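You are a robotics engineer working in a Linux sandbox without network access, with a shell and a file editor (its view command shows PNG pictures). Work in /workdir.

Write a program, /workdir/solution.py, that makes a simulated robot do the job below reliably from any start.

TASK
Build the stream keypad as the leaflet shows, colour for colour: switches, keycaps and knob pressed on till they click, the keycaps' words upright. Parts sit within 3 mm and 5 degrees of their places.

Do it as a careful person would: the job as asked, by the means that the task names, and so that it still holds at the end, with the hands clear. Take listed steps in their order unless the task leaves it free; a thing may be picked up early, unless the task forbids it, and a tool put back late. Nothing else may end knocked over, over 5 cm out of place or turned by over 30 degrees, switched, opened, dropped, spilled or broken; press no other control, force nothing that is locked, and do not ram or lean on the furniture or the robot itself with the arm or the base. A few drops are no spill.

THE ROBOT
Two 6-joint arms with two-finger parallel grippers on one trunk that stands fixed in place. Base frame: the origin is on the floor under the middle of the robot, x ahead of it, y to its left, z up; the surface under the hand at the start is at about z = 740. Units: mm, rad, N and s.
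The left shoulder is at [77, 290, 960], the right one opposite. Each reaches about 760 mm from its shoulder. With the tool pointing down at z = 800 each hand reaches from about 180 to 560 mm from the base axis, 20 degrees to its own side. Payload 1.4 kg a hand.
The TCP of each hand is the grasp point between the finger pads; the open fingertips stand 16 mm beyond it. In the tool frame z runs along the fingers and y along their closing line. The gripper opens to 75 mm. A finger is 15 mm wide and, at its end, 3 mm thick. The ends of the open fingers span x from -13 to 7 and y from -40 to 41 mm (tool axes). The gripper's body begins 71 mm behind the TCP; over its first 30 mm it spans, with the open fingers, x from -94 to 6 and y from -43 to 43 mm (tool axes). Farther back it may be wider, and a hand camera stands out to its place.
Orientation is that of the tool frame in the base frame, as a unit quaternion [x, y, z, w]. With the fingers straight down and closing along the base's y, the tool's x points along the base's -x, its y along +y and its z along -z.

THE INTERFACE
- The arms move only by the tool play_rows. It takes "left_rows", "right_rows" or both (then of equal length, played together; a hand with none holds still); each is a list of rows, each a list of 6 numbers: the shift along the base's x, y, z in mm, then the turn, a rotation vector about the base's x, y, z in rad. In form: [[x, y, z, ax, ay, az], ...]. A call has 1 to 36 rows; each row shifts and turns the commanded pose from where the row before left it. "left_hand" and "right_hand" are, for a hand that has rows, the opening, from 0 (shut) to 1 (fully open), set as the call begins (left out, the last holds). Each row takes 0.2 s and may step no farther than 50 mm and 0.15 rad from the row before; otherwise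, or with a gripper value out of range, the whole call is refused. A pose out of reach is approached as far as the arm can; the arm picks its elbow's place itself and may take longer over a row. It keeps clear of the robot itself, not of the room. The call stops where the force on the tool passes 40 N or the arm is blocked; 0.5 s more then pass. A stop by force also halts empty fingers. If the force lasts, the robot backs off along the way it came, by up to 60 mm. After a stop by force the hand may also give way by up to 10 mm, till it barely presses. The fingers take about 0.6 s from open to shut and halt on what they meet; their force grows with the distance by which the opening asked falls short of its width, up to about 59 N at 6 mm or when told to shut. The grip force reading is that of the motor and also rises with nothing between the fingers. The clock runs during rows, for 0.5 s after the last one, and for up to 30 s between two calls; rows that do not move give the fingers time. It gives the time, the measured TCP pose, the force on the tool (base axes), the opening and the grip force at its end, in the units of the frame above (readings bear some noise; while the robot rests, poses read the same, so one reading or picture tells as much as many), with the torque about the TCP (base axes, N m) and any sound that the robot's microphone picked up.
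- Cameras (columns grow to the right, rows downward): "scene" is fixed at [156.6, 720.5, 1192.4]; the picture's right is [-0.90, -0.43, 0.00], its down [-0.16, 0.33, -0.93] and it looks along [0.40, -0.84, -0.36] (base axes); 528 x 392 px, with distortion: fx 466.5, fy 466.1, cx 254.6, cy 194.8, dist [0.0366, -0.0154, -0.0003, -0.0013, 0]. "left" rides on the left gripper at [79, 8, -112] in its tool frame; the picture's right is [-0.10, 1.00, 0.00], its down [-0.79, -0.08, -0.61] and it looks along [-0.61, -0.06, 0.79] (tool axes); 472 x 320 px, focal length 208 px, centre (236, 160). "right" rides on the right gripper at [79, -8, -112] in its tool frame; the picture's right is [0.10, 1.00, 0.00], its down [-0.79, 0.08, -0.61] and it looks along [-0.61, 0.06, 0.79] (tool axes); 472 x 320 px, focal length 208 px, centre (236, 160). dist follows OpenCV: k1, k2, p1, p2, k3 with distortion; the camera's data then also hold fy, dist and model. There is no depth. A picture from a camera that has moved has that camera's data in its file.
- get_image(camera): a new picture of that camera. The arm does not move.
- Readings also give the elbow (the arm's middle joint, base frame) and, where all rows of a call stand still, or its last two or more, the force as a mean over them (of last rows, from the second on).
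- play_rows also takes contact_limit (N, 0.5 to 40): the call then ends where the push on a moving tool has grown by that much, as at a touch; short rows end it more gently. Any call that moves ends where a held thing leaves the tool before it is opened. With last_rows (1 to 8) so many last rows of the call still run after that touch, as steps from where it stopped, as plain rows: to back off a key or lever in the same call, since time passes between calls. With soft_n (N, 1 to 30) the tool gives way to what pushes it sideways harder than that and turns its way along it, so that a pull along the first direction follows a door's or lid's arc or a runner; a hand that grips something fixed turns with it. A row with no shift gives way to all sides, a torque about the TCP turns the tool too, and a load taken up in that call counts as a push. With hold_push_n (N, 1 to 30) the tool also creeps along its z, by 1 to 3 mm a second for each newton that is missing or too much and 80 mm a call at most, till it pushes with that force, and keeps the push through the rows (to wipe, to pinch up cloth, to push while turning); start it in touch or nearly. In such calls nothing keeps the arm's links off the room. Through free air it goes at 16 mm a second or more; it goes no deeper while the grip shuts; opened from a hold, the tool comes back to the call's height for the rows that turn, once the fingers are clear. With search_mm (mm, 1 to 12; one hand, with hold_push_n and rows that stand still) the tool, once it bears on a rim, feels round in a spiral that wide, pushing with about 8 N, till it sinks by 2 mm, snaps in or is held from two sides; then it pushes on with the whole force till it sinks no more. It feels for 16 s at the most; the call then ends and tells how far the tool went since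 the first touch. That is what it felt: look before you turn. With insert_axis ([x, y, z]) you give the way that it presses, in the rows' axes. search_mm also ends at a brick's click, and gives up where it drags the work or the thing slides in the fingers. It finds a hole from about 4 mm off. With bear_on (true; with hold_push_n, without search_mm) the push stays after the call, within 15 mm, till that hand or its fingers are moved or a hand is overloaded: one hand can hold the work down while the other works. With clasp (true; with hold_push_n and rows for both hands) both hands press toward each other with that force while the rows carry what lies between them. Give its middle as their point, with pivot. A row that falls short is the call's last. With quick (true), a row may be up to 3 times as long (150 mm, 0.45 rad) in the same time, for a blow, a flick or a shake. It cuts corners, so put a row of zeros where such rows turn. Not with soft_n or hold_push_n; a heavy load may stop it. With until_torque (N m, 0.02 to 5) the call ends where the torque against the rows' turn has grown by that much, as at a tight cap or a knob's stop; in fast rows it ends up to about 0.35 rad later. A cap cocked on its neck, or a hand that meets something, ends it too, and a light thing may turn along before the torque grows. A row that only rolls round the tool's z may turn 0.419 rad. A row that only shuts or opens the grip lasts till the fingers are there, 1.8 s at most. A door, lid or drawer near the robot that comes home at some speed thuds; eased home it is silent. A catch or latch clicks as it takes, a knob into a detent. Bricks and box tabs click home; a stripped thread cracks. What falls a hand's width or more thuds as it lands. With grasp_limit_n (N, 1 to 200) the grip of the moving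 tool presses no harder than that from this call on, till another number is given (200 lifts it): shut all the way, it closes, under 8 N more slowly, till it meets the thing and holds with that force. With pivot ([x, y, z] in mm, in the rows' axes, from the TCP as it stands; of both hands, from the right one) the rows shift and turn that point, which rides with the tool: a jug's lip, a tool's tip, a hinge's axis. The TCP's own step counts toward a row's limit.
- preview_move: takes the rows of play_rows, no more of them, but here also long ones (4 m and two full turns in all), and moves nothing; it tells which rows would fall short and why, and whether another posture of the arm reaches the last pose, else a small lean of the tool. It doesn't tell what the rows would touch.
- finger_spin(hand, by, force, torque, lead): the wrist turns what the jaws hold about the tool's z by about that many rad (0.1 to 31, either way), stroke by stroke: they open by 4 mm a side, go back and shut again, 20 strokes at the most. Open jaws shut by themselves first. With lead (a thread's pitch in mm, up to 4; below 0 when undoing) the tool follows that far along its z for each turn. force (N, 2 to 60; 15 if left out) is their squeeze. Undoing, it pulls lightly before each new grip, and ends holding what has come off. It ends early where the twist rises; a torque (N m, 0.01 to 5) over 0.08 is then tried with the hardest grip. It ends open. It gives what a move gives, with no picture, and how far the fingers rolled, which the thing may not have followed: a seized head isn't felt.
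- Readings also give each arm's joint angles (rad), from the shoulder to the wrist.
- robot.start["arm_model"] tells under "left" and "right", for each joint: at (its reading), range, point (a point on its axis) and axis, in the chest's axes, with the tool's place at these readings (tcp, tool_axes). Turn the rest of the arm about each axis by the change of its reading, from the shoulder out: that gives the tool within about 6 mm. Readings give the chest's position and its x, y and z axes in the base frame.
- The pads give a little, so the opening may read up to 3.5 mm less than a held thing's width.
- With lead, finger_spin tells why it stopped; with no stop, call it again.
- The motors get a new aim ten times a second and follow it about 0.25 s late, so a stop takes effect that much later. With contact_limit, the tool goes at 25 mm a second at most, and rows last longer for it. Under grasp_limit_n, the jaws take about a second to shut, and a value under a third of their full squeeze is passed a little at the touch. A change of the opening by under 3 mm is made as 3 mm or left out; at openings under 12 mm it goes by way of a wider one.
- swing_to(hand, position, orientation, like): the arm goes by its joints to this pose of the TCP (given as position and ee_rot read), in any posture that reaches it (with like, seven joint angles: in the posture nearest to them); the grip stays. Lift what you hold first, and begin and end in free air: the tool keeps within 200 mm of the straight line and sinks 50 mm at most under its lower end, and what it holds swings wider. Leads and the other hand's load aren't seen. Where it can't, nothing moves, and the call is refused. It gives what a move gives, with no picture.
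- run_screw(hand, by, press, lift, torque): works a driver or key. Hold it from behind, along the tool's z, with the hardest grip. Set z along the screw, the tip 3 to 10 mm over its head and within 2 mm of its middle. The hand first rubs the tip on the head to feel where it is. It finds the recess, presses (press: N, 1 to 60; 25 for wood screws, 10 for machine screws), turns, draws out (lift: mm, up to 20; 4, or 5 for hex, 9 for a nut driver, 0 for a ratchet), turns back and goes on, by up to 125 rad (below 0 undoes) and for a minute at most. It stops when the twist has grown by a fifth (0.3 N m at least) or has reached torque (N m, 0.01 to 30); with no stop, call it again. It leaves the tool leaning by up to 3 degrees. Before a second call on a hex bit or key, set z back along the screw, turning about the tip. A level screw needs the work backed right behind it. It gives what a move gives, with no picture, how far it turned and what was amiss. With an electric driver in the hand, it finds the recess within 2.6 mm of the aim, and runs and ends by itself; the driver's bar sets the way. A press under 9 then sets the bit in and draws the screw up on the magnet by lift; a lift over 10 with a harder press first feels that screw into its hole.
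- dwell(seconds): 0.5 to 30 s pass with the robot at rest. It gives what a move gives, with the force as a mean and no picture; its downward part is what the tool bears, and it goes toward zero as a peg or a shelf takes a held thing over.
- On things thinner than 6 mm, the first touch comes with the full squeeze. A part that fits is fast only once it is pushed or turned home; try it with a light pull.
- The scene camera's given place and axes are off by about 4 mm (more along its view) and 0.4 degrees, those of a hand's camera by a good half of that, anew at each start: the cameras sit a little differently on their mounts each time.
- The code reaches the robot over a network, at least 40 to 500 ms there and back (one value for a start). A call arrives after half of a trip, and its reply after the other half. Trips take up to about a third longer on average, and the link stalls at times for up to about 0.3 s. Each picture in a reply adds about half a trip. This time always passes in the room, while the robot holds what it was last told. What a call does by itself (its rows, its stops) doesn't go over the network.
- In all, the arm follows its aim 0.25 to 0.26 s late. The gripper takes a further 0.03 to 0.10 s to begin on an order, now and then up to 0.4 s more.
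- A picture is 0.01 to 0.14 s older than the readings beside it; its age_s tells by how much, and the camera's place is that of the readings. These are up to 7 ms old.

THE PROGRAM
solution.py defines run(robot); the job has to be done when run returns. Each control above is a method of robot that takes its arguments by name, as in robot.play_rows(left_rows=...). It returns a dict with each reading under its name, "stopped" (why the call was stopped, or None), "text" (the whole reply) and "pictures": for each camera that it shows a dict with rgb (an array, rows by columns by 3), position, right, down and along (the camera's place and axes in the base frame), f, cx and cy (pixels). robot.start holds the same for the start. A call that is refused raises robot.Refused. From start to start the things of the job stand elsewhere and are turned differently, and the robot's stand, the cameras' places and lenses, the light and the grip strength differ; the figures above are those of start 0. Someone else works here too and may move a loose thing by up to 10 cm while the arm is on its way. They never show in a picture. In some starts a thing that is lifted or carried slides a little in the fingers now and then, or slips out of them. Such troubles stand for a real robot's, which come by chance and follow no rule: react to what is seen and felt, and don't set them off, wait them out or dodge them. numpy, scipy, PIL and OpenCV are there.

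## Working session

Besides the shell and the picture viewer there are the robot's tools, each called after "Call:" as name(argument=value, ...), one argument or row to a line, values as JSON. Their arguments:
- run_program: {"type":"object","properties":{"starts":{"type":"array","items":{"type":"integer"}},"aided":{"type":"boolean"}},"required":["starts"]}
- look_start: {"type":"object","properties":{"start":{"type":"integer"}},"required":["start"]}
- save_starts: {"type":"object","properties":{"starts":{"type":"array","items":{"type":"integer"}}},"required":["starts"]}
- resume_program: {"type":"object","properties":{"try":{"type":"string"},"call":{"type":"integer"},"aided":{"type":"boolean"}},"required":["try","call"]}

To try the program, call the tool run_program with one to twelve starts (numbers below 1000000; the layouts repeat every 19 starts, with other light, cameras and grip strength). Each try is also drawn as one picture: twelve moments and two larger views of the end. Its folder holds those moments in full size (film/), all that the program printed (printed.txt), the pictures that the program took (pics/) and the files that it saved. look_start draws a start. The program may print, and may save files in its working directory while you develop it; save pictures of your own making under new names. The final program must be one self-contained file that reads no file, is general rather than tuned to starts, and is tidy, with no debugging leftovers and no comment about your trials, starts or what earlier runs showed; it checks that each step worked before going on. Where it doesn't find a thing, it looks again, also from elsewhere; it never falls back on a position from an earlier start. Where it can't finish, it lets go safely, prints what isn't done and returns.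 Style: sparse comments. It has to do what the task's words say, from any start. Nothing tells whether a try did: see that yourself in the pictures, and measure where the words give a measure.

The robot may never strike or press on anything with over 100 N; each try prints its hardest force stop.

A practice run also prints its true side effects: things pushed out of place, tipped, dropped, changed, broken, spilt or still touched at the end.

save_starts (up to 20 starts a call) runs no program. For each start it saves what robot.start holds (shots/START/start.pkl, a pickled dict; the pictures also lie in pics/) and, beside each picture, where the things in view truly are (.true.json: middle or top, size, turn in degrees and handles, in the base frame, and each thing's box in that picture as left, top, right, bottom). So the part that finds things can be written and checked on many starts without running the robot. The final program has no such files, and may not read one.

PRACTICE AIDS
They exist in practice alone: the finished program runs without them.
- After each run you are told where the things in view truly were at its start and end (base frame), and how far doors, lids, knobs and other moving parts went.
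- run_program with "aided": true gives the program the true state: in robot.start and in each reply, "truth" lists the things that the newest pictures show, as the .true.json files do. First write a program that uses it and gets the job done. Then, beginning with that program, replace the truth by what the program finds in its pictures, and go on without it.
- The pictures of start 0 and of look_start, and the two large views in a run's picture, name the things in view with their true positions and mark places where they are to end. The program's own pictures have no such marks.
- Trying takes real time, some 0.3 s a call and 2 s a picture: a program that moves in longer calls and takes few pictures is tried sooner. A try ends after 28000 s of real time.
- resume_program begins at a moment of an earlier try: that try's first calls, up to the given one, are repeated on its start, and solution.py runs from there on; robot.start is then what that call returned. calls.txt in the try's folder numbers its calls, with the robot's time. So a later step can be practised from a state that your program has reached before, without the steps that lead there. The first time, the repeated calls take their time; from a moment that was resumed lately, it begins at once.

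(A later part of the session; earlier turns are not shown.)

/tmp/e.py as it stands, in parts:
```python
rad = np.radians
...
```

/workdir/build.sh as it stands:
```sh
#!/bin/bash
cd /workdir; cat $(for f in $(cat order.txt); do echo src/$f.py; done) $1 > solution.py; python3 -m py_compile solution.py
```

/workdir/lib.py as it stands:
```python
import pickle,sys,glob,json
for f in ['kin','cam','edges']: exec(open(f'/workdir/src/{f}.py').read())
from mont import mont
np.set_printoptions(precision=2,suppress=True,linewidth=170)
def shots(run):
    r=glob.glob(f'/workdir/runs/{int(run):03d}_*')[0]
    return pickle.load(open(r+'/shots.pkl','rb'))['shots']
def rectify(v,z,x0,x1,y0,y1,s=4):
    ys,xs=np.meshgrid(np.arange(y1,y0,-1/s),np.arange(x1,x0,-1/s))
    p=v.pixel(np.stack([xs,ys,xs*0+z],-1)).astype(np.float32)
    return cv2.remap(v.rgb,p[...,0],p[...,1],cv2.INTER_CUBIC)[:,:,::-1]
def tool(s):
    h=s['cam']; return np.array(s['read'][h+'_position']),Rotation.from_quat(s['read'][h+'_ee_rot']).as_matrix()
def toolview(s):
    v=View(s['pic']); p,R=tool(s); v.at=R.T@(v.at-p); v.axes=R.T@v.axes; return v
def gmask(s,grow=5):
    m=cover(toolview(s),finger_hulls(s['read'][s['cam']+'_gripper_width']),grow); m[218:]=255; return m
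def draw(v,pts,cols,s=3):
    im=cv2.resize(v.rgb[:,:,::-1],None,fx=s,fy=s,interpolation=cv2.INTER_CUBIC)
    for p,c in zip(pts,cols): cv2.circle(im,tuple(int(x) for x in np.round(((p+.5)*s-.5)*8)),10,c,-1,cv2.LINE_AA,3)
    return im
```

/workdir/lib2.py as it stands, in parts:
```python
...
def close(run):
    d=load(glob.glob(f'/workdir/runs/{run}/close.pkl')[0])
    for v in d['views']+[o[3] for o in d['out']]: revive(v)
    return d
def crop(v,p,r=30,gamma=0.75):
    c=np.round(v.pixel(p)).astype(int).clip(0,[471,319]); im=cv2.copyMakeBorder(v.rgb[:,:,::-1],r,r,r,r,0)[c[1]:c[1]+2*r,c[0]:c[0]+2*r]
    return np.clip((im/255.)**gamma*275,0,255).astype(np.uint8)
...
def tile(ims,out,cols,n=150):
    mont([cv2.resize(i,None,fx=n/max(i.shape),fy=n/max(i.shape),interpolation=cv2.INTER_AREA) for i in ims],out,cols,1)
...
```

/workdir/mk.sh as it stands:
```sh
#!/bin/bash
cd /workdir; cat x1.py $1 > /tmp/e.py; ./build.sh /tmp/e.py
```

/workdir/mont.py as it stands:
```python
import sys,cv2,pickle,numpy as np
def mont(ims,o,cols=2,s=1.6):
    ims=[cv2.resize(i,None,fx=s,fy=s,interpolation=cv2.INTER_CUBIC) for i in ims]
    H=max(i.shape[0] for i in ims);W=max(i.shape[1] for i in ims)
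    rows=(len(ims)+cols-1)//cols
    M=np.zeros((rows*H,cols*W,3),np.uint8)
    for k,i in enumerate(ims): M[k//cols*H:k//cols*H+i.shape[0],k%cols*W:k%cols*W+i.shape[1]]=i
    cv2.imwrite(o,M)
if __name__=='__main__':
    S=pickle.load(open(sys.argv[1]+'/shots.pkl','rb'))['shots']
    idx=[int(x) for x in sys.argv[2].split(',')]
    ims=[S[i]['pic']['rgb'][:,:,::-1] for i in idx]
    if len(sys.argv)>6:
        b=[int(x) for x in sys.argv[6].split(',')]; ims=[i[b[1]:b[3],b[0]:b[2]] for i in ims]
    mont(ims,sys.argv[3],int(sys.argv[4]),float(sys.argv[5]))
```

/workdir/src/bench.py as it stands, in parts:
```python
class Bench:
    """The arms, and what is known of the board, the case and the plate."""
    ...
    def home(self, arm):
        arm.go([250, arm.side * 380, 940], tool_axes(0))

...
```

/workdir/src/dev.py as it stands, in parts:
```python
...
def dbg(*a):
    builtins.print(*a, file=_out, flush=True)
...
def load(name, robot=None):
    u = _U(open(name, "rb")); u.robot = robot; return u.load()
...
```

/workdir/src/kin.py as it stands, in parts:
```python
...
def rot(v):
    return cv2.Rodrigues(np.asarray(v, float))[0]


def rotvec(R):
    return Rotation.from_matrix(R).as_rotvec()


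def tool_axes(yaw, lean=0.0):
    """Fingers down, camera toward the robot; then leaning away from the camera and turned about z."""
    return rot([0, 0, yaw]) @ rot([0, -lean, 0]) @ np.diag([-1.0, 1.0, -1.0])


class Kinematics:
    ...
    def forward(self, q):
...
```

```bash
cd /workdir && cat lib2.py lay.py t3.py e10.py; ls; ls runs | tail -50
```

```text
import pickle,sys,glob,json,os,io,time
_cwd=os.getcwd(); os.chdir('/tmp')
for f in open('/workdir/order.txt').read().split(): exec(compile(open(f'/workdir/src/{f}.py').read(),f'/workdir/src/{f}.py','exec'))
os.chdir(_cwd)
from mont import mont
dbg=print
def revive(v):
    v.image=v.rgb.astype(np.float32); return v
def close(run):
    d=load(glob.glob(f'/workdir/runs/{run}/close.pkl')[0])
    for v in d['views']+[o[3] for o in d['out']]: revive(v)
    return d
def crop(v,p,r=30,gamma=0.75):
    c=np.round(v.pixel(p)).astype(int).clip(0,[471,319]); im=cv2.copyMakeBorder(v.rgb[:,:,::-1],r,r,r,r,0)[c[1]:c[1]+2*r,c[0]:c[0]+2*r]
    return np.clip((im/255.)**gamma*275,0,255).astype(np.uint8)
def show(P,s=5):
    im=P.image
    a=cv2.resize(np.clip((im[:,:,::-1]/255)**.75*275,0,255).astype(np.uint8),None,fx=s,fy=s,interpolation=cv2.INTER_CUBIC)
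    px=((P.view.pixel(P.solid.points@P.R.T+P.p)-P.low+.5)*s-.5)
    b=a.copy()
    for k in P.solid.showing((P.view.at-P.p)@P.R):
        q=np.round(px[P.solid.faces[k]]*8).astype(np.int32); mk=np.zeros(a.shape[:2],np.uint8); cv2.fillConvexPoly(mk,q,255,shift=3); b[mk>0]=a[mk>0]
        cv2.polylines(b,[q],True,(255,0,255),1,cv2.LINE_AA,3)
    return b
def tile(ims,out,cols,n=150):
    mont([cv2.resize(i,None,fx=n/max(i.shape),fy=n/max(i.shape),interpolation=cv2.INTER_AREA) for i in ims],out,cols,1)
KIND={'keypad switch':SWITCH,'stream keycap':KEYCAP,'volume knob':KNOB}
def overlay(B,v,s=2,rows=230):
    im=cv2.resize(v.rgb[:rows,:,::-1],None,fx=s,fy=s,interpolation=cv2.INTER_CUBIC)
    for name,edges,pixels,normal,weight,seen in v.found:
        px=v.pixel(placed(edges[:,:3],B.belief[name])); miss=np.abs(((px-pixels)*normal).sum(1))
        for p,m,w,sn in zip(px,miss,weight,seen):
            if sn: cv2.circle(im,tuple(int(x) for x in np.round(((p+.5)*s-.5)*8)),9,(0,255,0) if m<.8 and w>0 else (0,0,255),-1,cv2.LINE_AA,3)
    return im
from lib import *
def things(s):
    out={}
    for f in glob.glob(f'shots/{s}/pics/*.true.json'):
        for t in json.load(open(f))['things']: out[(t['name'],tuple(t['centre']))]=t
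    return list(out.values())
if __name__=='__main__':
  for s in range(19):
    T=things(s); st=pickle.load(open(f'shots/{s}/start.pkl','rb'))
    g=lambda n:[t for t in T if t['name']==n]
    c=g('keypad case')[0]; p=g('switch plate')[0]; b=(g('keypad work board')+[c])[0]
    best=None
    for name,sd in (('left',1),('right',-1)):
        K=Kinematics(st['arm_model'][name],np.array(st['chest position']))
        res=[]
        for off,yaw in ((0,0),(76,0),(76,15)):
            ok=None
            for lean in range(0,70,2):
                R=tool_axes(-sd*np.radians(yaw),np.radians(lean))
                tip=np.array([p['centre'][0],p['centre'][1]+sd*off,757.])
                q,m=K.inverse(tip-R@[5.9,0,14.1],R)
                if m<0.5: ok=lean;break
            res.append(ok)
        if best is None or (res[1] or 99)<(best[1][1] or 99): best=(name,res)
    print(s,'board',b['centre'][:2],b['yaw'],'case',c['centre'][:2],c['yaw'],'plate',p['centre'][:2],p['yaw'],best,len(T))
import numpy as np, cv2, io, contextlib
with contextlib.redirect_stdout(io.StringIO()):
    from lay import things
from mont import mont
ims=[]
for s in range(19):
    im=np.full((330,420,3),255,np.uint8); P=lambda x,y:(int((500-y)*.5),int((830-x)*.5))
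    for t in things(s):
        if 'size' not in t or 'yaw' not in t: continue
        x,y,_=t['centre']; a,b=np.array(t['size'][:2])/2; w=np.radians(t['yaw']); R=np.array([[np.cos(w),-np.sin(w)],[np.sin(w),np.cos(w)]])
        pts=np.array([P(*(R@[i*a,j*b]+[x,y])) for i,j in((1,1),(1,-1),(-1,-1),(-1,1))])
        c={'keypad switch':(0,0,255),'stream keycap':(255,0,0),'volume knob':(0,160,0),'switch plate':(0,180,220)}.get(t['name'],(0,0,0))
        cv2.polylines(im,[pts],True,c,1)
        if t['tilt']>3: cv2.circle(im,P(x,y),9,(255,0,255),1)
        if t['name']=='keypad case': cv2.circle(im,P(*(R@[88,0]+[x,y])),2,c,1)
    cv2.line(im,P(170,0),P(830,0),(200,200,200),1); cv2.putText(im,str(s),(5,320),0,.7,(0,0,0),2); ims.append(im)
mont(ims,'v/a.png',4,1)
def main(robot):
    B = Bench(robot); B.calibrate(); anchor(B); ckpt(B, "cal"); b = B.belief; L, Rt = B.arms; A = L
    lean = rad(36); d = 4.5
    def target():
        x, y, yaw = b["plate"]; R = tool_axes(yaw + np.pi / 2, lean)
        corner = np.array([x, y, RAILS + 5 - d]) - rot([0, 0, yaw + np.pi / 2]) @ [(d / np.tan(lean) - d * np.tan(lean)) / 2, 0, 0]
        return corner - R @ [5.9, 0, TIP], R
    p, R = target()
    A.go(p + [-60, 0, 70], R, opening=21); A.go(p + [-10, 0, 25], R); B.look(A)
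    for i in range(3):
        p, R = target(); A.land(p + 9 * UP, R); v = B.look(A); dbg("hover", err(A, p + 9 * UP, R), v.tally, A.bias * 1e3)
    p, R = target(); A.land(p, R); v = B.look(A); dbg("in", err(A, p, R), v.tally, A.force)
    A.grip(0); v = B.look(A); dbg("gripped", err(A, p, R), A.width, v.tally, A.force, tr(robot, "switch plate"))
    ckpt(B, "grip")
    Rp, tp = frame(b["plate"]); tp = tp + RAILS * UP
    hold = [v.R.T @ (tp - v.p), v.R.T @ Rp]; B.plate_held = True
    def look():
        v = A.look()
        pp, RR, share = fit_plate(v, v.p + v.R @ hold[0], v.R @ hold[1], [1.5, 1.5, 1.5, .05, .05, .05], v.gripper)
        hold[:] = v.R.T @ (pp - v.p), v.R.T @ RR
        v.load = cover(v, [box(0, 0, *PLATE[:2], 0, 5) @ RR.T + pp], 3)
        B.fit(v)
        Rc, tc = frame(b["case"]); pp, RR = v.p + v.R @ hold[0], v.R @ hold[1]
        dbg("  held", hold[0], "%.2f" % share, "on case", (pp - tc) @ Rc - [ROW, 0, CASE_TOP], np.degrees(rotvec(Rc.T @ RR)), v.tally, A.force, tr(robot, "switch plate"))
    A.go(p + 35 * UP, R); look()
    def over(h):
        Rc, tc = frame(b["case"]); R = Rc @ hold[1].T
        return placed([ROW, 0, CASE_TOP + h], b["case"]) - R @ hold[0], R
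    A.go(*over(35)); look()
    for i in range(3):
        A.land(*over(11)); look()
    ckpt(B, "over")
    A.land(*over(0), learn=0); look(); dbg(extra(A.reply))
    A.slide(*over(-5)); look(); dbg(extra(A.reply))
    A.grip(21); look(); p, R = A.pose(); A.go(p + 40 * UP, R); A.look(); dbg(tr(robot, "switch plate"), tr(robot, "keypad case"))
    ckpt(B, "plate")
F3.pkl
F5.pkl
F7.pkl
__pycache__
ba.py
build.sh
e1.py
e10.py
e11.py
e12.py
e13.py
e14.py
e15.py
e16.py
e2.py
e3.py
e4.py
e5.py
e6.py
e7.py
e8.py
e9.py
fing.py
fing2.py
fit0.py
fit1.py
fr.py
hy.py
hy2.py
kin1.py
lay.py
lg.py
lib.py
lib2.py
mk.sh
mont.py
order.txt
pics
pics.py
runs
shots
solution.py
src
start0
stiff.py
t1.py
t2.py
t3.py
t_cal.py
t_cal2.py
t_fit.py
t_reach.py
t_shape.py
tri.py
up.py
v
x1.py
002_start1
003_start0
004_start0
005_start4
006_start3
006_start9
007_start3
008_start0
009_start0
010_start4
011_start0
011_start4
011_start7
012_start0
012_start10
012_start4
012_start7
013_start4
014_start4
015_start4
016_start4
017_start4
018_start4
019_start4
020_start4
021_start4
022_start4
023_start4
024_start4
025_start4
026_start4
027_start4
028_start4
029_start4
030_start4
031_start4
032_start4
033_start4
034_start4
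035_start4
```

Call:
look_start(
  start=0,
)

```text
time: 0.0
left_position: [304.0, 136.3, 969.0]
left_ee_rot: [0.005, 1.0, -0.002, 0.001]
left_force: [-0.1, 0.6, -0.2]
left_ft_torque: [-0.02, 0.02, -0.03]
left_gripper_width: 74.9
left_gripper_force: 0.0
left_joint angles: [0.517, 0.225, 0.0, 1.618, 1.297, 1.569, 0.508]
left_elbow: [128.0, 261.3, 1217.1]
right_position: [308.5, -124.8, 969.6]
right_ee_rot: [-0.007, 1.0, 0.0, 0.001]
right_force: [-0.1, 0.1, -0.4]
right_ft_torque: [0.02, -0.01, 0.01]
right_gripper_width: 74.9
right_gripper_force: 0.0
right_joint angles: [0.543, 0.265, 0.0, 1.566, 1.311, 1.573, 0.527]
right_elbow: [136.0, -254.0, 1214.9]
chest position: [-0.2, 0.1, 960.2]
chest axes: [[1.0, 0.0, 0.0], [0.0, 1.0, 0.0], [0.0, 0.0, 1.0]]
pictures: runs/036_start0/pics/000_scene.png, runs/036_start0/pics/000_right.png, runs/036_start0/pics/000_left.png
```

View /workdir/runs/036_start0/pics/000_scene.png

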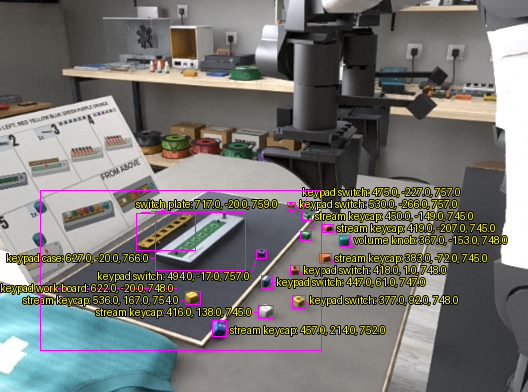

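```bash
cd /workdir && python3 t3.py && cat mont.py pics.py lg.py && ls pics v | head -60
```

```text
import sys,cv2,pickle,numpy as np
def mont(ims,o,cols=2,s=1.6):
    ims=[cv2.resize(i,None,fx=s,fy=s,interpolation=cv2.INTER_CUBIC) for i in ims]
    H=max(i.shape[0] for i in ims);W=max(i.shape[1] for i in ims)
    rows=(len(ims)+cols-1)//cols
    M=np.zeros((rows*H,cols*W,3),np.uint8)
    for k,i in enumerate(ims): M[k//cols*H:k//cols*H+i.shape[0],k%cols*W:k%cols*W+i.shape[1]]=i
    cv2.imwrite(o,M)
if __name__=='__main__':
    S=pickle.load(open(sys.argv[1]+'/shots.pkl','rb'))['shots']
    idx=[int(x) for x in sys.argv[2].split(',')]
    ims=[S[i]['pic']['rgb'][:,:,::-1] for i in idx]
    if len(sys.argv)>6:
        b=[int(x) for x in sys.argv[6].split(',')]; ims=[i[b[1]:b[3],b[0]:b[2]] for i in ims]
    mont(ims,sys.argv[3],int(sys.argv[4]),float(sys.argv[5]))
import sys,glob,cv2
from mont import mont
r=sys.argv[1]; fs=sorted(glob.glob(f'runs/{r}*/pics/*.png')); sel=sys.argv[2].split(',')
ims=[]
for s in sel:
    f=[x for x in fs if x.split('/')[-1].startswith('%03d'%int(s))] if not s.startswith('-') else [fs[int(s)]]
    im=cv2.imread(f[0])
    if len(sys.argv)>5:
        b=[int(x) for x in sys.argv[5].split(',')]; im=im[b[1]:b[3],b[0]:b[2]]
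    ims.append(im)
mont(ims,'v/a.png',int(sys.argv[3]),float(sys.argv[4]))
import pickle,sys,glob,numpy as np
np.set_printoptions(precision=1,suppress=True,linewidth=200)
L=pickle.load(open(glob.glob(f'runs/{sys.argv[1]}*/log.pkl')[0],'rb'))['log']
a,b=int(sys.argv[2]),int(sys.argv[3])
for i,(n,kw,r) in list(enumerate(L))[a:b]:
    if n=='get_image':
        for c,p in r['pictures'].items(): print(i,'img',c,np.array(p['position']))
        continue
    for h in ('left','right'):
        if h+'_rows' in kw or kw.get('hand')==h:
            rows=np.array(kw.get(h+'_rows',np.zeros((1,6))))
            print(i,h[0],len(rows),rows.sum(0)*[1,1,1,57,57,57],{k:v for k,v in kw.items() if 'rows' not in k},'->',r[h+'_position'],'F',r[h+'_force'],'w',r[h+'_gripper_width'],'t',r['time'],r['stopped'] or '',[l for l in r['text'].split('\n') if not l.startswith(('left','right','chest','time'))] or '')
pics:

v:
a.png
b.png
k.png
m0.png
m1.png
n.png
s.png
```

View /workdir/v/a.png

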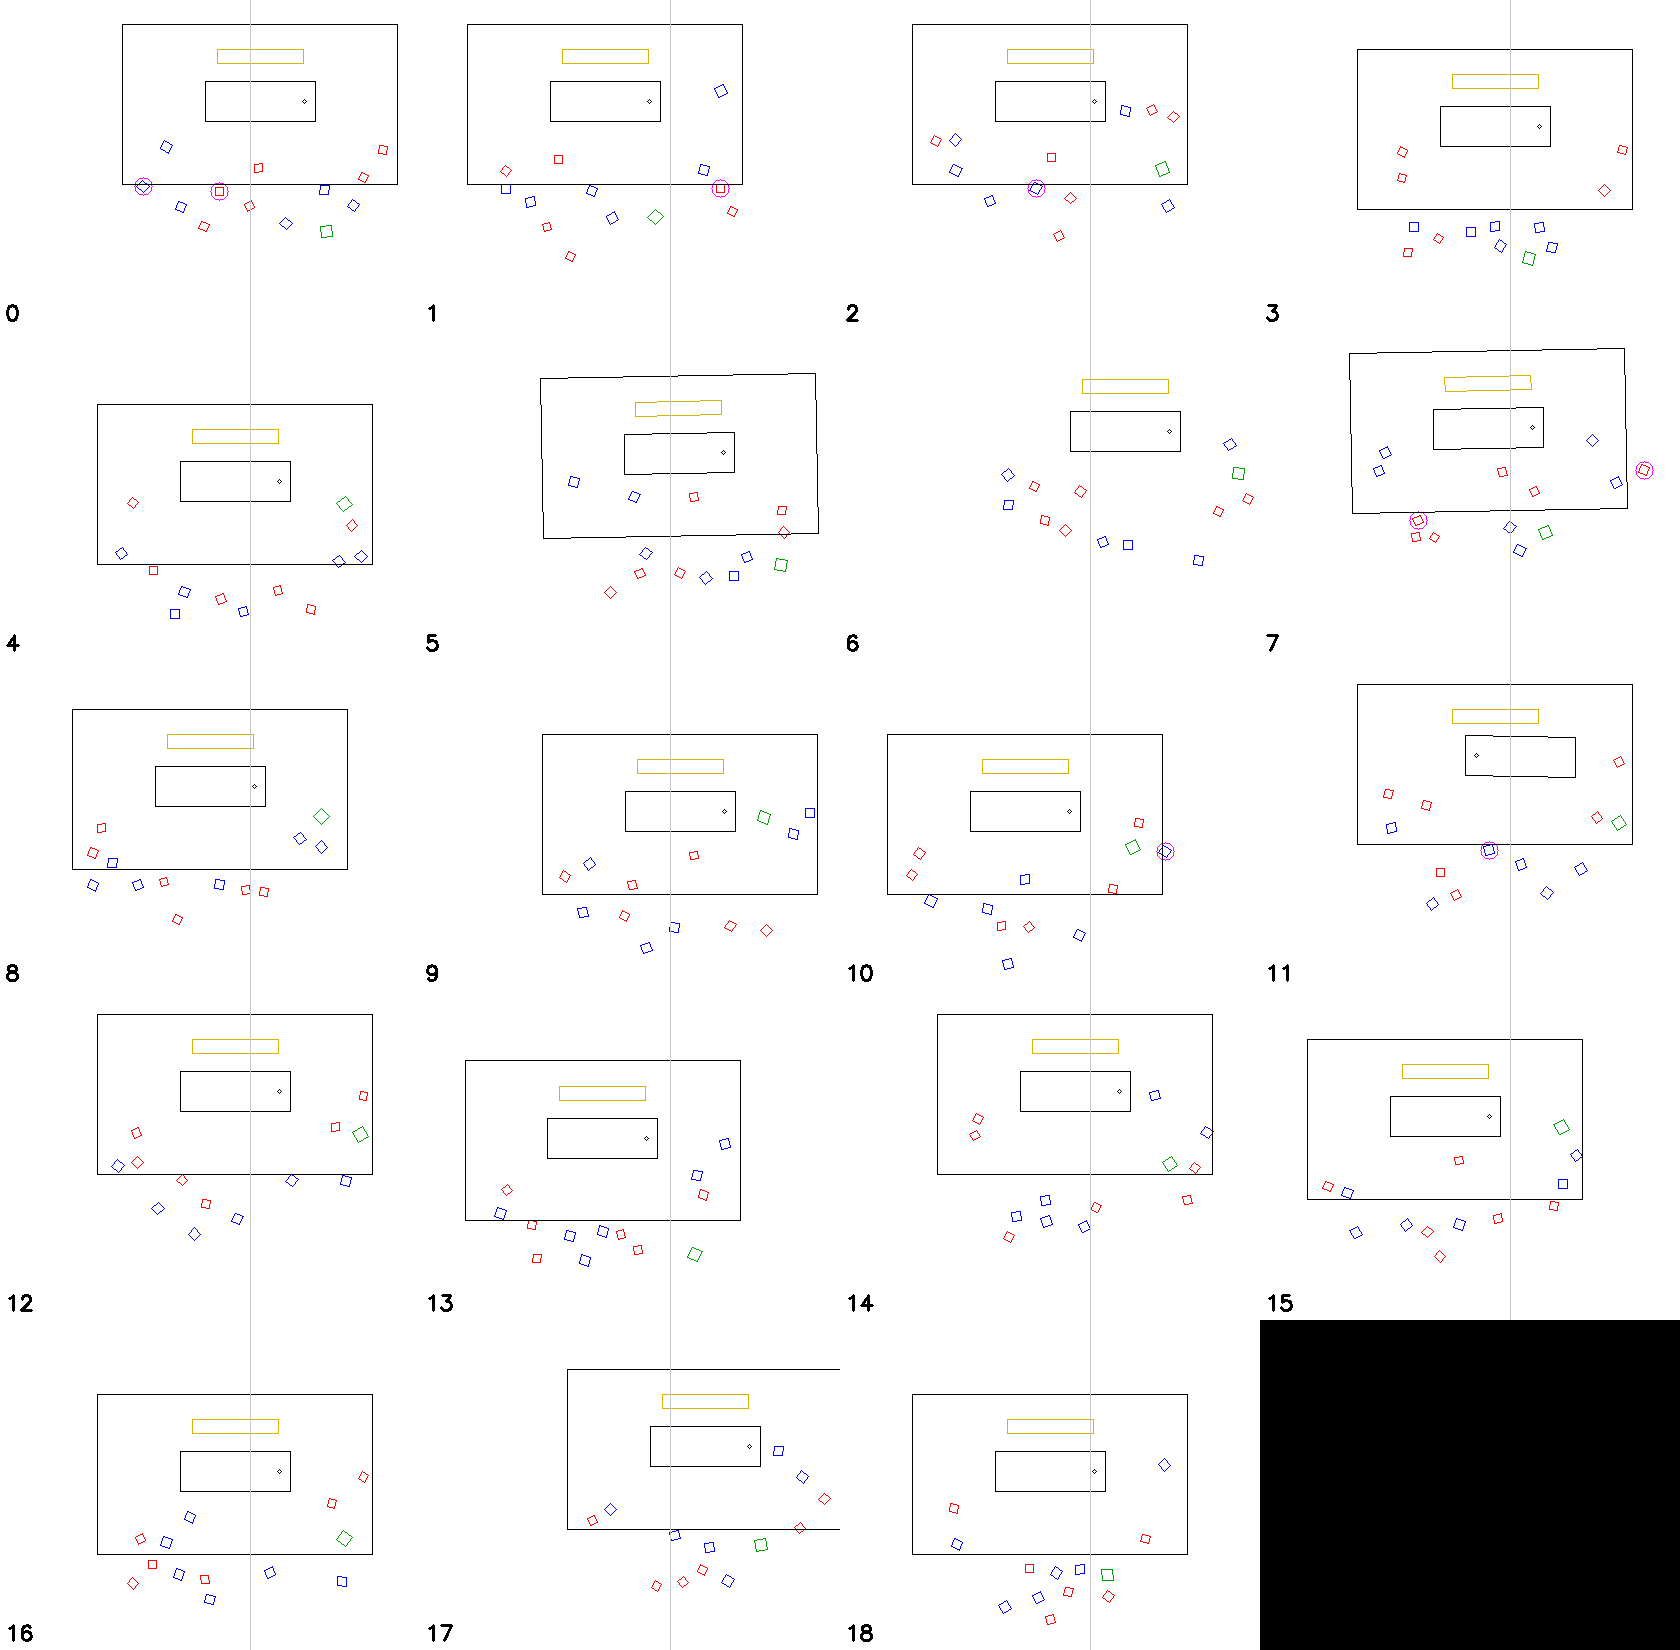

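```bash
cd /workdir && cat > /tmp/a.py <<'E'
import sys; sys.path.insert(0,'/workdir')
from lib2 import *
ims=[]
for r in ('012_start0','012_start7'):
    d=close(r); print(len(d['out']))
    for t,pos,yaw,v in d['out']: ims.append(crop(v,pos,24))
tile(ims,'v/a.png',12,130)
d=close('012_start7'); mont([v.rgb[:230,:,::-1] for v in d['views']]+[v.rgb[:230,:,::-1] for v in close('012_start0')['views'][:4]],'v/b.png',3,1.1)
E
python3 /tmp/a.py
```

```text
26
26
```

View /workdir/v/a.png

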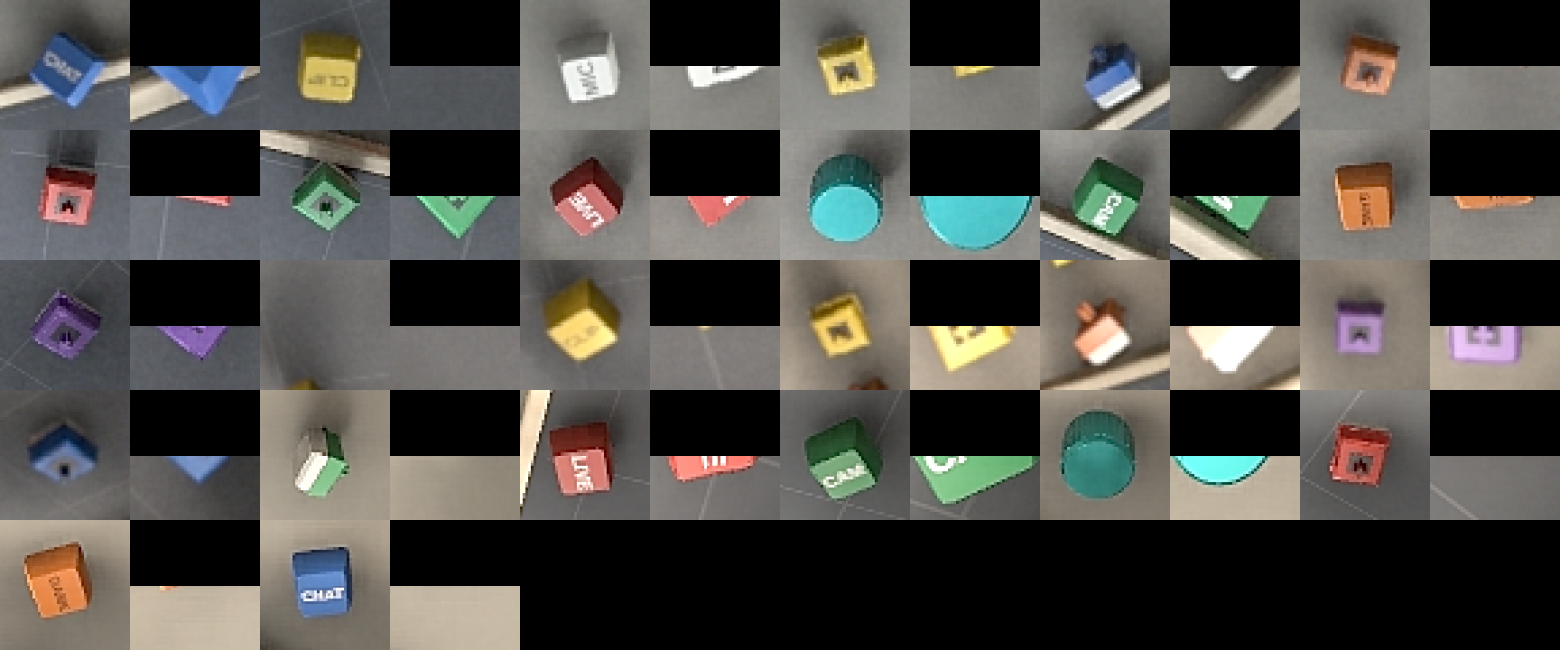

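View /workdir/v/b.png

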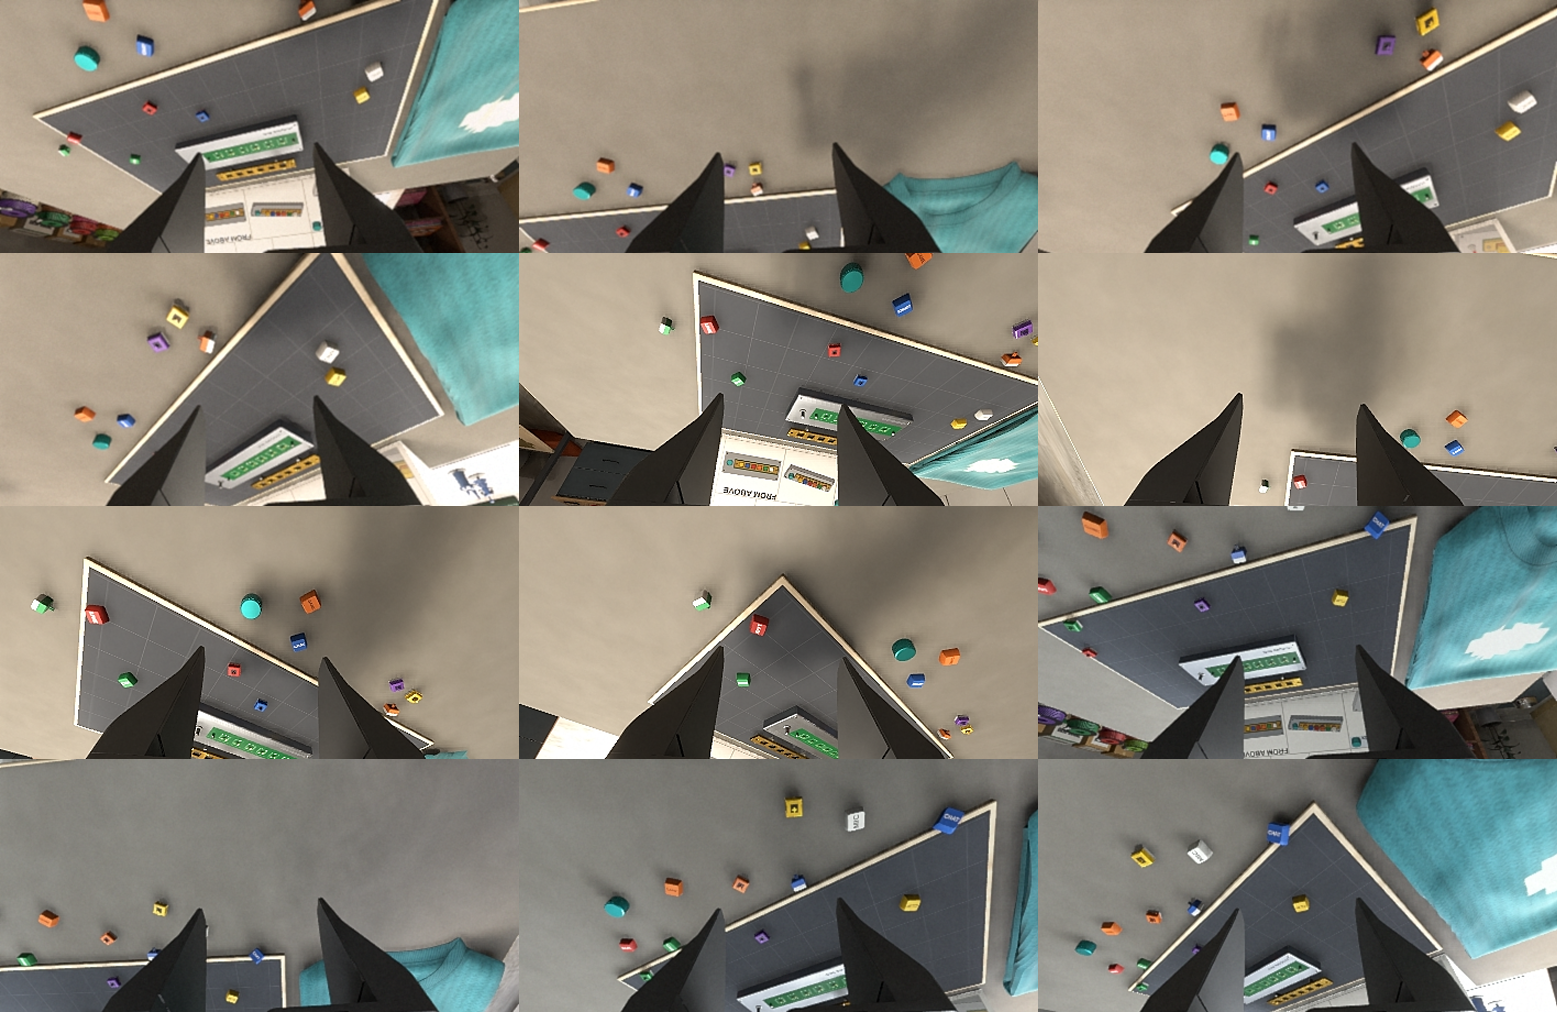

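```bash
cd /workdir && df -h . | tail -1; du -sh runs; cat e16.py; cat > /tmp/a.py <<'E'
import pickle,glob
L=pickle.load(open('runs/035_start4/log.pkl','rb'))['log']
seen=set()
for n,kw,r in L:
    if n=='preview_move':
        import re
        k=re.sub(r'[-\d.]+','#',r['text'])[:80]
        if k not in seen: seen.add(k); print(r['text'][:420]); print(list(r)); print()
for f in sorted(glob.glob('runs/03[0-4]*/log.pkl')):
    for n,kw,r in pickle.load(open(f,'rb'))['log']:
        if 'heard' in r['text']: print(f,{k:v for k,v in r.items() if not k.startswith(('left','right','chest','text'))}); break
E
python3 /tmp/a.py; python3 lay.py
```

```text
/dev/vda        252G  2.2G   79G   3% /
706M	runs
def main(robot):
    B = Bench(robot); A = B.arms[0]
    dbg(A.kin.lo, A.kin.hi, A.kin.at, A.kin.point, A.kin.axis)
    B.home(B.arms[1])
    p0, R0 = A.sent
    for x, y in ((220, 0), (260, 0), (220, 100), (220, 160), (260, 160), (300, 0), (220, 260), (300, -150), (400, -200)):
        out = []
        for yaw in (-90, -45, 0, 45):
            for lean in (-25, 0, 20, 45):
                R = tool_axes(rad(yaw), rad(lean)); p = np.array([x, y, 760.0])
                q = A.kin.at.copy(); q[0] = -np.arctan2(y - 300, x - 60); q[5] = 0; q, m = A.kin.inverse(p, R, q)
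                if m > 0.5: out.append("-"); continue
                r = robot.preview_move(left_rows=[[*(p - p0), *rotvec(R @ R0.T)]]); t = r["text"]
                t = " ".join(extra(r))
                out.append("ok" if "short" not in t or "no row" in t.lower() else "X")
                if x == 220 and y == 0: dbg(yaw, lean, q, t[:300])
        dbg(x, y, out)
left hand would fall short: row 1 (row 1: the arm would meet the robot's body; short by 26.0 mm and 0.175 rad; no clear posture reaches the last pose from here; it does with the tool turned by [0.0, 0.244, 0.105] rad about the base axes)
['stopped', 'text', 'left hand would fall short', 'pictures']

every row is in reach
['stopped', 'text', 'every row is in reach', 'pictures']

runs/030_start4/log.pkl {'stopped': None, 'time': 289.5, 'heard': 'snap', 'stops so far': 3, 'pictures': {}}
runs/034_start4/log.pkl {'stopped': None, 'time': 320.5, 'heard': 'snap', 'stops so far': 3, 'pictures': {}}
0 board [622.0, -20.0] -90.0 case [627.0, -20.0] -90.0 plate [717.0, -20.0] -90.0 ('right', [60, 50, 48]) 16
1 board [622.0, 130.0] -90.0 case [627.0, 130.0] -90.0 plate [717.0, 130.0] -90.0 ('left', [46, 42, 42]) 16
2 board [622.0, 80.0] -90.0 case [627.0, 80.0] -90.0 plate [717.0, 80.0] -90.0 ('left', [52, 44, 44]) 16
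3 board [572.0, 30.0] -90.0 case [577.0, 30.0] -90.0 plate [667.0, 30.0] -90.0 ('left', [44, 36, 36]) 16
4 board [522.0, 30.0] -90.0 case [527.0, 30.0] -90.0 plate [617.0, 30.0] -90.0 ('left', [34, 26, 24]) 16
5 board [578.0, -19.0] -89.0 case [583.0, -19.0] -89.0 plate [673.0, -17.0] -89.0 ('right', [48, 38, 38]) 16
6 board [627.0, -70.0] -90.0 case [627.0, -70.0] -90.0 plate [717.0, -70.0] -90.0 ('right', [52, 46, 44]) 16
7 board [628.0, 43.0] -89.0 case [633.0, 43.0] -89.0 plate [723.0, 44.0] -89.0 ('left', [58, 48, 48]) 16
8 board [572.0, 80.0] -90.0 case [577.0, 80.0] -90.0 plate [667.0, 80.0] -90.0 ('left', [38, 32, 32]) 16
9 board [522.0, -20.0] -90.0 case [527.0, -20.0] -90.0 plate [617.0, -20.0] -90.0 ('right', [34, 26, 26]) 16
10 board [522.0, 130.0] -90.0 case [527.0, 130.0] -90.0 plate [617.0, 130.0] -90.0 ('left', [24, 20, 18]) 16
11 board [622.0, 30.0] -90.0 case [637.0, -21.0] 89.0 plate [717.0, 30.0] -90.0 ('left', [58, 48, 46]) 16
12 board [622.0, 30.0] -90.0 case [627.0, 30.0] -90.0 plate [717.0, 30.0] -90.0 ('left', [58, 48, 46]) 16
13 board [529.0, 135.0] -90.0 case [534.0, 135.0] -90.0 plate [624.0, 135.0] -90.0 ('left', [24, 20, 20]) 16
14 board [622.0, 30.0] -90.0 case [627.0, 30.0] -90.0 plate [717.0, 30.0] -90.0 ('left', [58, 48, 46]) 16
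15 board [572.0, 130.0] -90.0 case [577.0, 130.0] -90.0 plate [667.0, 130.0] -90.0 ('left', [34, 30, 30]) 16
16 board [522.0, 30.0] -90.0 case [527.0, 30.0] -90.0 plate [617.0, 30.0] -90.0 ('left', [34, 26, 24]) 16
17 board [572.0, -70.0] -90.0 case [577.0, -70.0] -90.0 plate [667.0, -70.0] -90.0 ('right', [40, 34, 32]) 16
18 board [522.0, 80.0] -90.0 case [527.0, 80.0] -90.0 plate [617.0, 80.0] -90.0 ('left', [28, 22, 22]) 16
```

```bash
cd /workdir && cat > /tmp/a.py <<'E'
import sys; sys.path.insert(0,'/workdir')
from lib2 import *
import re
D=pickle.load(open('runs/035_start4/log.pkl','rb')); L=D['log']; st=D['start']
K=Kinematics(st['arm_model']['left'],np.array(st['chest position'])); print(K.point, K.axis, K.at,K.tcp)
p0,R0,_=K.forward(K.at)
for n,kw,r in L:
    if n=='preview_move':
        row=np.array(kw['left_rows'][0]); p=p0+row[:3]; R=rot(row[3:])@R0
        cam=p+R@[79,8,-112]; wr=p+R@[-44,0,-186]
        if min(cam[0],wr[0])<190 or 'short' in r['text']: print(p.round(),'cam',cam.round(),'wrist',wr.round(), r['text'][41:120] if 'short' in r['text'] else 'OK')
E
python3 /tmp/a.py | cut -c1-170 | head -70
```

```text
[[  59.9  300.1  919.2]
 [  74.5  286.4  960.1]
 [ 122.8  241.2 1215.7]
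 [ 306.9   68.8 1210.5]
 [ 336.1   41.5 1136.8]
 [ 307.6   68.6 1101.2]] [[ 0.    0.   -1.  ]
 [ 0.68  0.73  0.  ]
 [ 0.68  0.73  0.  ]
 [ 0.68  0.73  0.  ]
 [ 0.73 -0.68  0.01]
 [-0.01 -0.    1.  ]] [0.75 0.25 1.58 1.3  1.58 0.74] [264.7  69.2 969.9]
[220.   0. 760.] cam [228.  24. 895.] wrist [ 220. -119.  910.]  the arm would meet the robot's body; short by 26.0 mm and 0.175 rad; no clear 
[220.   0. 760.] cam [228.  79. 872.] wrist [220. -44. 946.]  the arm would meet the robot's body; short by 33.0 mm and 0.227 rad; no clear 
[220.   0. 760.] cam [228. 113. 838.] wrist [220.  22. 950.]  the arm would meet the robot's body; short by 42.0 mm and 0.297 rad; no clear 
[220.   0. 760.] cam [228. 135. 784.] wrist [220. 100. 923.]  the arm would meet the robot's body; short by 53.0 mm and 0.401 rad; no clear 
[220.   0. 760.] cam [170.  62. 872.] wrist [251. -31. 946.] OK
[220.   0. 760.] cam [146.  85. 838.] wrist [204.  16. 950.]  the arm would meet the robot's body; short by 28.0 mm and 0.105 rad; no clear 
[220.   0. 760.] cam [130. 101. 784.] wrist [149.  71. 923.]  the arm would meet the robot's body; short by 65.0 mm and 0.297 rad; no clear 
[220.   0. 760.] cam [141.   8. 872.] wrist [264.   0. 946.] OK
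[220.   0. 760.] cam [107.   8. 838.] wrist [198.   0. 950.]  the arm would meet the robot's body; short by 29.0 mm and 0.035 rad; no clear 
[220.   0. 760.] cam [ 85.   8. 784.] wrist [120.   0. 923.]  the arm would meet the robot's body; short by 64.0 mm and 0.209 rad; no clear 
[220.   0. 760.] cam [158. -50. 872.] wrist [251.  31. 946.] OK
[220.   0. 760.] cam [135. -74. 838.] wrist [204. -16. 950.]  the arm would meet the robot's body; short by 29.0 mm and 0.105 rad; no clear 
[260.   0. 760.] cam [186.  85. 838.] wrist [244.  16. 950.]  the arm would meet the robot's body; short by 21.0 mm and 0.087 rad; no clear 
[260.   0. 760.] cam [170. 101. 784.] wrist [189.  71. 923.]  the arm would meet the robot's body; short by 63.0 mm and 0.297 rad; no clear 
[260.   0. 760.] cam [181.   8. 872.] wrist [304.   0. 946.] OK
[260.   0. 760.] cam [147.   8. 838.] wrist [238.   0. 950.]  the arm would meet the robot's body; short by 28.0 mm and 0.035 rad; no clear 
[260.   0. 760.] cam [125.   8. 784.] wrist [160.   0. 923.]  the arm would meet the robot's body; short by 64.0 mm and 0.209 rad; no clear 
[260.   0. 760.] cam [175. -74. 838.] wrist [244. -16. 950.]  the arm would meet the robot's body; short by 26.0 mm and 0.105 rad; no clear 
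[220. 100. 760.] cam [228. 124. 895.] wrist [220. -19. 910.]  the arm would meet the robot's body; short by 25.0 mm and 0.175 rad; no clear 
[220. 100. 760.] cam [228. 179. 872.] wrist [220.  56. 946.]  the arm would meet the robot's body; short by 32.0 mm and 0.227 rad; no clear 
[220. 100. 760.] cam [228. 213. 838.] wrist [220. 122. 950.]  the arm would meet the robot's body; short by 40.0 mm and 0.297 rad; no clear 
[220. 100. 760.] cam [228. 235. 784.] wrist [220. 200. 923.]  the arm would meet the robot's body; short by 51.0 mm and 0.401 rad; no clear 
[220. 100. 760.] cam [170. 162. 872.] wrist [251.  69. 946.] OK
[220. 100. 760.] cam [146. 185. 838.] wrist [204. 116. 950.]  the arm would meet the robot's body; short by 27.0 mm and 0.105 rad; no clear 
[220. 100. 760.] cam [130. 201. 784.] wrist [149. 171. 923.]  the arm would meet the robot's body; short by 62.0 mm and 0.297 rad; no clear 
[220. 100. 760.] cam [141. 108. 872.] wrist [264. 100. 946.] OK
[220. 100. 760.] cam [107. 108. 838.] wrist [198. 100. 950.]  the arm would meet the robot's body; short by 28.0 mm and 0.035 rad; no clear 
[220. 100. 760.] cam [ 85. 108. 784.] wrist [120. 100. 923.]  the arm would meet the robot's body; short by 62.0 mm and 0.209 rad; no clear 
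[220. 100. 760.] cam [158.  50. 872.] wrist [251. 131. 946.] OK
[220. 100. 760.] cam [135.  26. 838.] wrist [204.  84. 950.]  the arm would meet the robot's body; short by 29.0 mm and 0.122 rad; no clear 
[220. 160. 760.] cam [228. 184. 895.] wrist [220.  41. 910.]  the arm would meet the robot's body; short by 26.0 mm and 0.175 rad; no clear 
[220. 160. 760.] cam [228. 239. 872.] wrist [220. 116. 946.]  the arm would meet the robot's body; short by 34.0 mm and 0.227 rad; no clear 
[220. 160. 760.] cam [228. 273. 838.] wrist [220. 182. 950.]  the arm would meet the robot's body; short by 43.0 mm and 0.297 rad; no clear 
[220. 160. 760.] cam [228. 295. 784.] wrist [220. 260. 923.]  the arm would meet the robot's body; short by 55.0 mm and 0.401 rad; no clear 
[220. 160. 760.] cam [170. 222. 872.] wrist [251. 129. 946.] OK
[220. 160. 760.] cam [146. 245. 838.] wrist [204. 176. 950.]  the arm would meet the robot's body; short by 29.0 mm and 0.105 rad; no clear 
[220. 160. 760.] cam [141. 168. 872.] wrist [264. 160. 946.] OK
[220. 160. 760.] cam [107. 168. 838.] wrist [198. 160. 950.]  the arm would meet the robot's body; short by 30.0 mm and 0.035 rad; no clear 
[220. 160. 760.] cam [ 85. 168. 784.] wrist [120. 160. 923.]  the arm would meet the robot's body; short by 66.0 mm and 0.209 rad; no clear 
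[220. 160. 760.] cam [158. 110. 872.] wrist [251. 191. 946.] OK
[220. 160. 760.] cam [135.  86. 838.] wrist [204. 144. 950.]  the arm would meet the robot's body; short by 29.0 mm and 0.105 rad; no clear 
[220. 160. 760.] cam [119.  70. 784.] wrist [149.  89. 923.]  the arm would meet the robot's body; short by 67.0 mm and 0.314 rad; no clear 
[260. 160. 760.] cam [186. 245. 838.] wrist [244. 176. 950.]  the arm would meet the robot's body; short by 21.0 mm and 0.087 rad; no clear 
[260. 160. 760.] cam [170. 261. 784.] wrist [189. 231. 923.]  the arm would meet the robot's body; short by 65.0 mm and 0.297 rad; no clear 
[260. 160. 760.] cam [181. 168. 872.] wrist [304. 160. 946.] OK
[260. 160. 760.] cam [147. 168. 838.] wrist [238. 160. 950.]  the arm would meet the robot's body; short by 29.0 mm and 0.035 rad; no clear 
[260. 160. 760.] cam [125. 168. 784.] wrist [160. 160. 923.]  the arm would meet the robot's body; short by 65.0 mm and 0.209 rad; no clear 
[260. 160. 760.] cam [175.  86. 838.] wrist [244. 144. 950.]  the arm would meet the robot's body; short by 27.0 mm and 0.105 rad; no clear 
[260. 160. 760.] cam [159.  70. 784.] wrist [189.  89. 923.]  the arm would meet the robot's body; short by 65.0 mm and 0.314 rad; no clear 
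[300.   0. 760.] cam [187.   8. 838.] wrist [278.   0. 950.]  the arm would meet the robot's body; short by 18.0 mm and 0.035 rad; no clear 
[300.   0. 760.] cam [165.   8. 784.] wrist [200.   0. 923.]  the arm would meet the robot's body; short by 64.0 mm and 0.209 rad; no clear 
[300.   0. 760.] cam [199. -90. 784.] wrist [229. -71. 923.]  the arm would meet the robot's body; short by 58.0 mm and 0.297 rad; another p
[220. 260. 760.] cam [228. 284. 895.] wrist [220. 141. 910.]  the arm would meet the robot's body; short by 33.0 mm and 0.175 rad; no clear 
[220. 260. 760.] cam [228. 339. 872.] wrist [220. 216. 946.]  the arm would meet the robot's body; short by 42.0 mm and 0.227 rad; no clear 
[220. 260. 760.] cam [228. 373. 838.] wrist [220. 282. 950.]  the arm would meet the robot's body; short by 53.0 mm and 0.297 rad; no clear 
[220. 260. 760.] cam [228. 395. 784.] wrist [220. 360. 923.]  the arm would meet the robot's body; short by 68.0 mm and 0.401 rad; no clear 
[220. 260. 760.] cam [170. 322. 872.] wrist [251. 229. 946.] OK
[220. 260. 760.] cam [146. 345. 838.] wrist [204. 276. 950.]  the arm would meet the robot's body; short by 37.0 mm and 0.105 rad; no clear 
[220. 260. 760.] cam [141. 268. 872.] wrist [264. 260. 946.] OK
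```

```bash
cd /workdir && cat > e17.py <<'E'
import re
def main(robot):
    B = Bench(robot); A = B.arms[0]
    B.home(B.arms[1])
    p0, R0 = A.sent
    for y in (0, 160, 300, 450):
      for x in (220, 260, 300, 340, 380):
        out = []
        for yaw, lean in ((0, 0), (0, 10), (0, 20), (0, 30), (0, 45), (-90, 0), (-90, 20), (45, 20), (0, -25)):
                R = tool_axes(rad(yaw), rad(lean)); p = np.array([x, y, 940.0])
                r = robot.preview_move(left_rows=[[*(p - p0), *rotvec(R @ R0.T)], [0, 0, -190, 0, 0, 0]]); t = r["text"]
                m = re.findall(r"row (\d): ([^;]*); short by ([\d.]+)", t)
                out.append("%10s" % (",".join("%s%s%d" % (a, "B" if "body" in b else "r", float(c)) for a, b, c in m) or "ok"))
        dbg(x, "%4d" % y, *out)
E
./build.sh e17.py
```

```text
(no output)
```

Call:
run_program(
  starts=[4],
  aided=true,
)

```text
start 4: the program crashed; ended at 2 s after 1 calls; force stops 0; side effects: none; picture: runs/037_start4/film.png
truly, at the start (base frame, mm): keypad case middle [527.0, 30.0, 766.0], turned -90.0 degrees; switch plate middle [617.0, 30.0, 759.0], turned -90.0 degrees; keypad switch middle [439.0, -204.0, 757.0], turned -138.0 degrees; stream keycap middle [267.0, 13.0, 745.0], turned -77.0 degrees; keypad switch middle [349.0, 193.0, 748.0], turned 176.0 degrees; stream keycap middle [367.0, -178.0, 754.0], turned -142.0 degrees; keypad switch middle [292.0, 58.0, 748.0], turned 21.0 degrees; stream keycap middle [383.0, 257.0, 754.0], turned 34.0 degrees; keypad switch middle [271.0, -122.0, 748.0], turned -12.0 degrees; stream keycap middle [377.0, -222.0, 754.0], turned -45.0 degrees; keypad switch middle [484.0, 234.0, 757.0], turned -130.0 degrees; stream keycap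 middle [306.0, 131.0, 745.0], turned 69.0 degrees; keypad switch middle [309.0, -56.0, 748.0], turned -164.0 degrees; stream keycap middle [262.0, 151.0, 745.0], turned 0.0 degrees; volume knob middle [482.0, -189.0, 757.0], turned -52.0 degrees; keypad work board middle [522.0, 30.0, 748.0], turned -90.0 degrees
truly, at the end (base frame, mm): keypad case middle [527.0, 30.0, 766.0], turned -90.0 degrees; switch plate middle [617.0, 30.0, 759.0], turned -90.0 degrees; keypad switch middle [439.0, -204.0, 757.0], turned -138.0 degrees; stream keycap middle [267.0, 13.0, 745.0], turned -77.0 degrees; keypad switch middle [349.0, 193.0, 748.0], turned 176.0 degrees; stream keycap middle [367.0, -178.0, 754.0], turned -142.0 degrees; keypad switch middle [292.0, 58.0, 748.0], turned 21.0 degrees; stream keycap middle [383.0, 257.0, 754.0], turned 34.0 degrees; keypad switch middle [271.0, -122.0, 748.0], turned -12.0 degrees; stream keycap middle [377.0, -222.0, 754.0], turned -45.0 degrees; keypad switch middle [484.0, 234.0, 757.0], turned -130.0 degrees; stream keycap middle [306.0, 131.0, 745.0], turned 69.0 degrees; keypad switch middle [309.0, -56.0, 748.0], turned -164.0 degrees; stream keycap middle [262.0, 151.0, 745.0], turned 0.0 degrees; volume knob middle [482.0, -189.0, 757.0], turned -52.0 degrees; keypad work board middle [522.0, 30.0, 748.0], turned -90.0 degrees
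Traceback (most recent call last):
  File "solution.py", line 777, in run
    main(spy)
    ~~~~^^^^^
  File "solution.py", line 789, in main
    R = tool_axes(rad(yaw), rad(lean)); p = np.array([x, y, 940.0])
                  ^^^
NameError: name 'rad' is not defined
```

```bash
cd /workdir && cat $(ls -d runs/* | tail -1)/out.txt
```

```text
(no output)
```

```bash
cd /workdir && ./mk.sh e17.py
```

```text
(no output)
```

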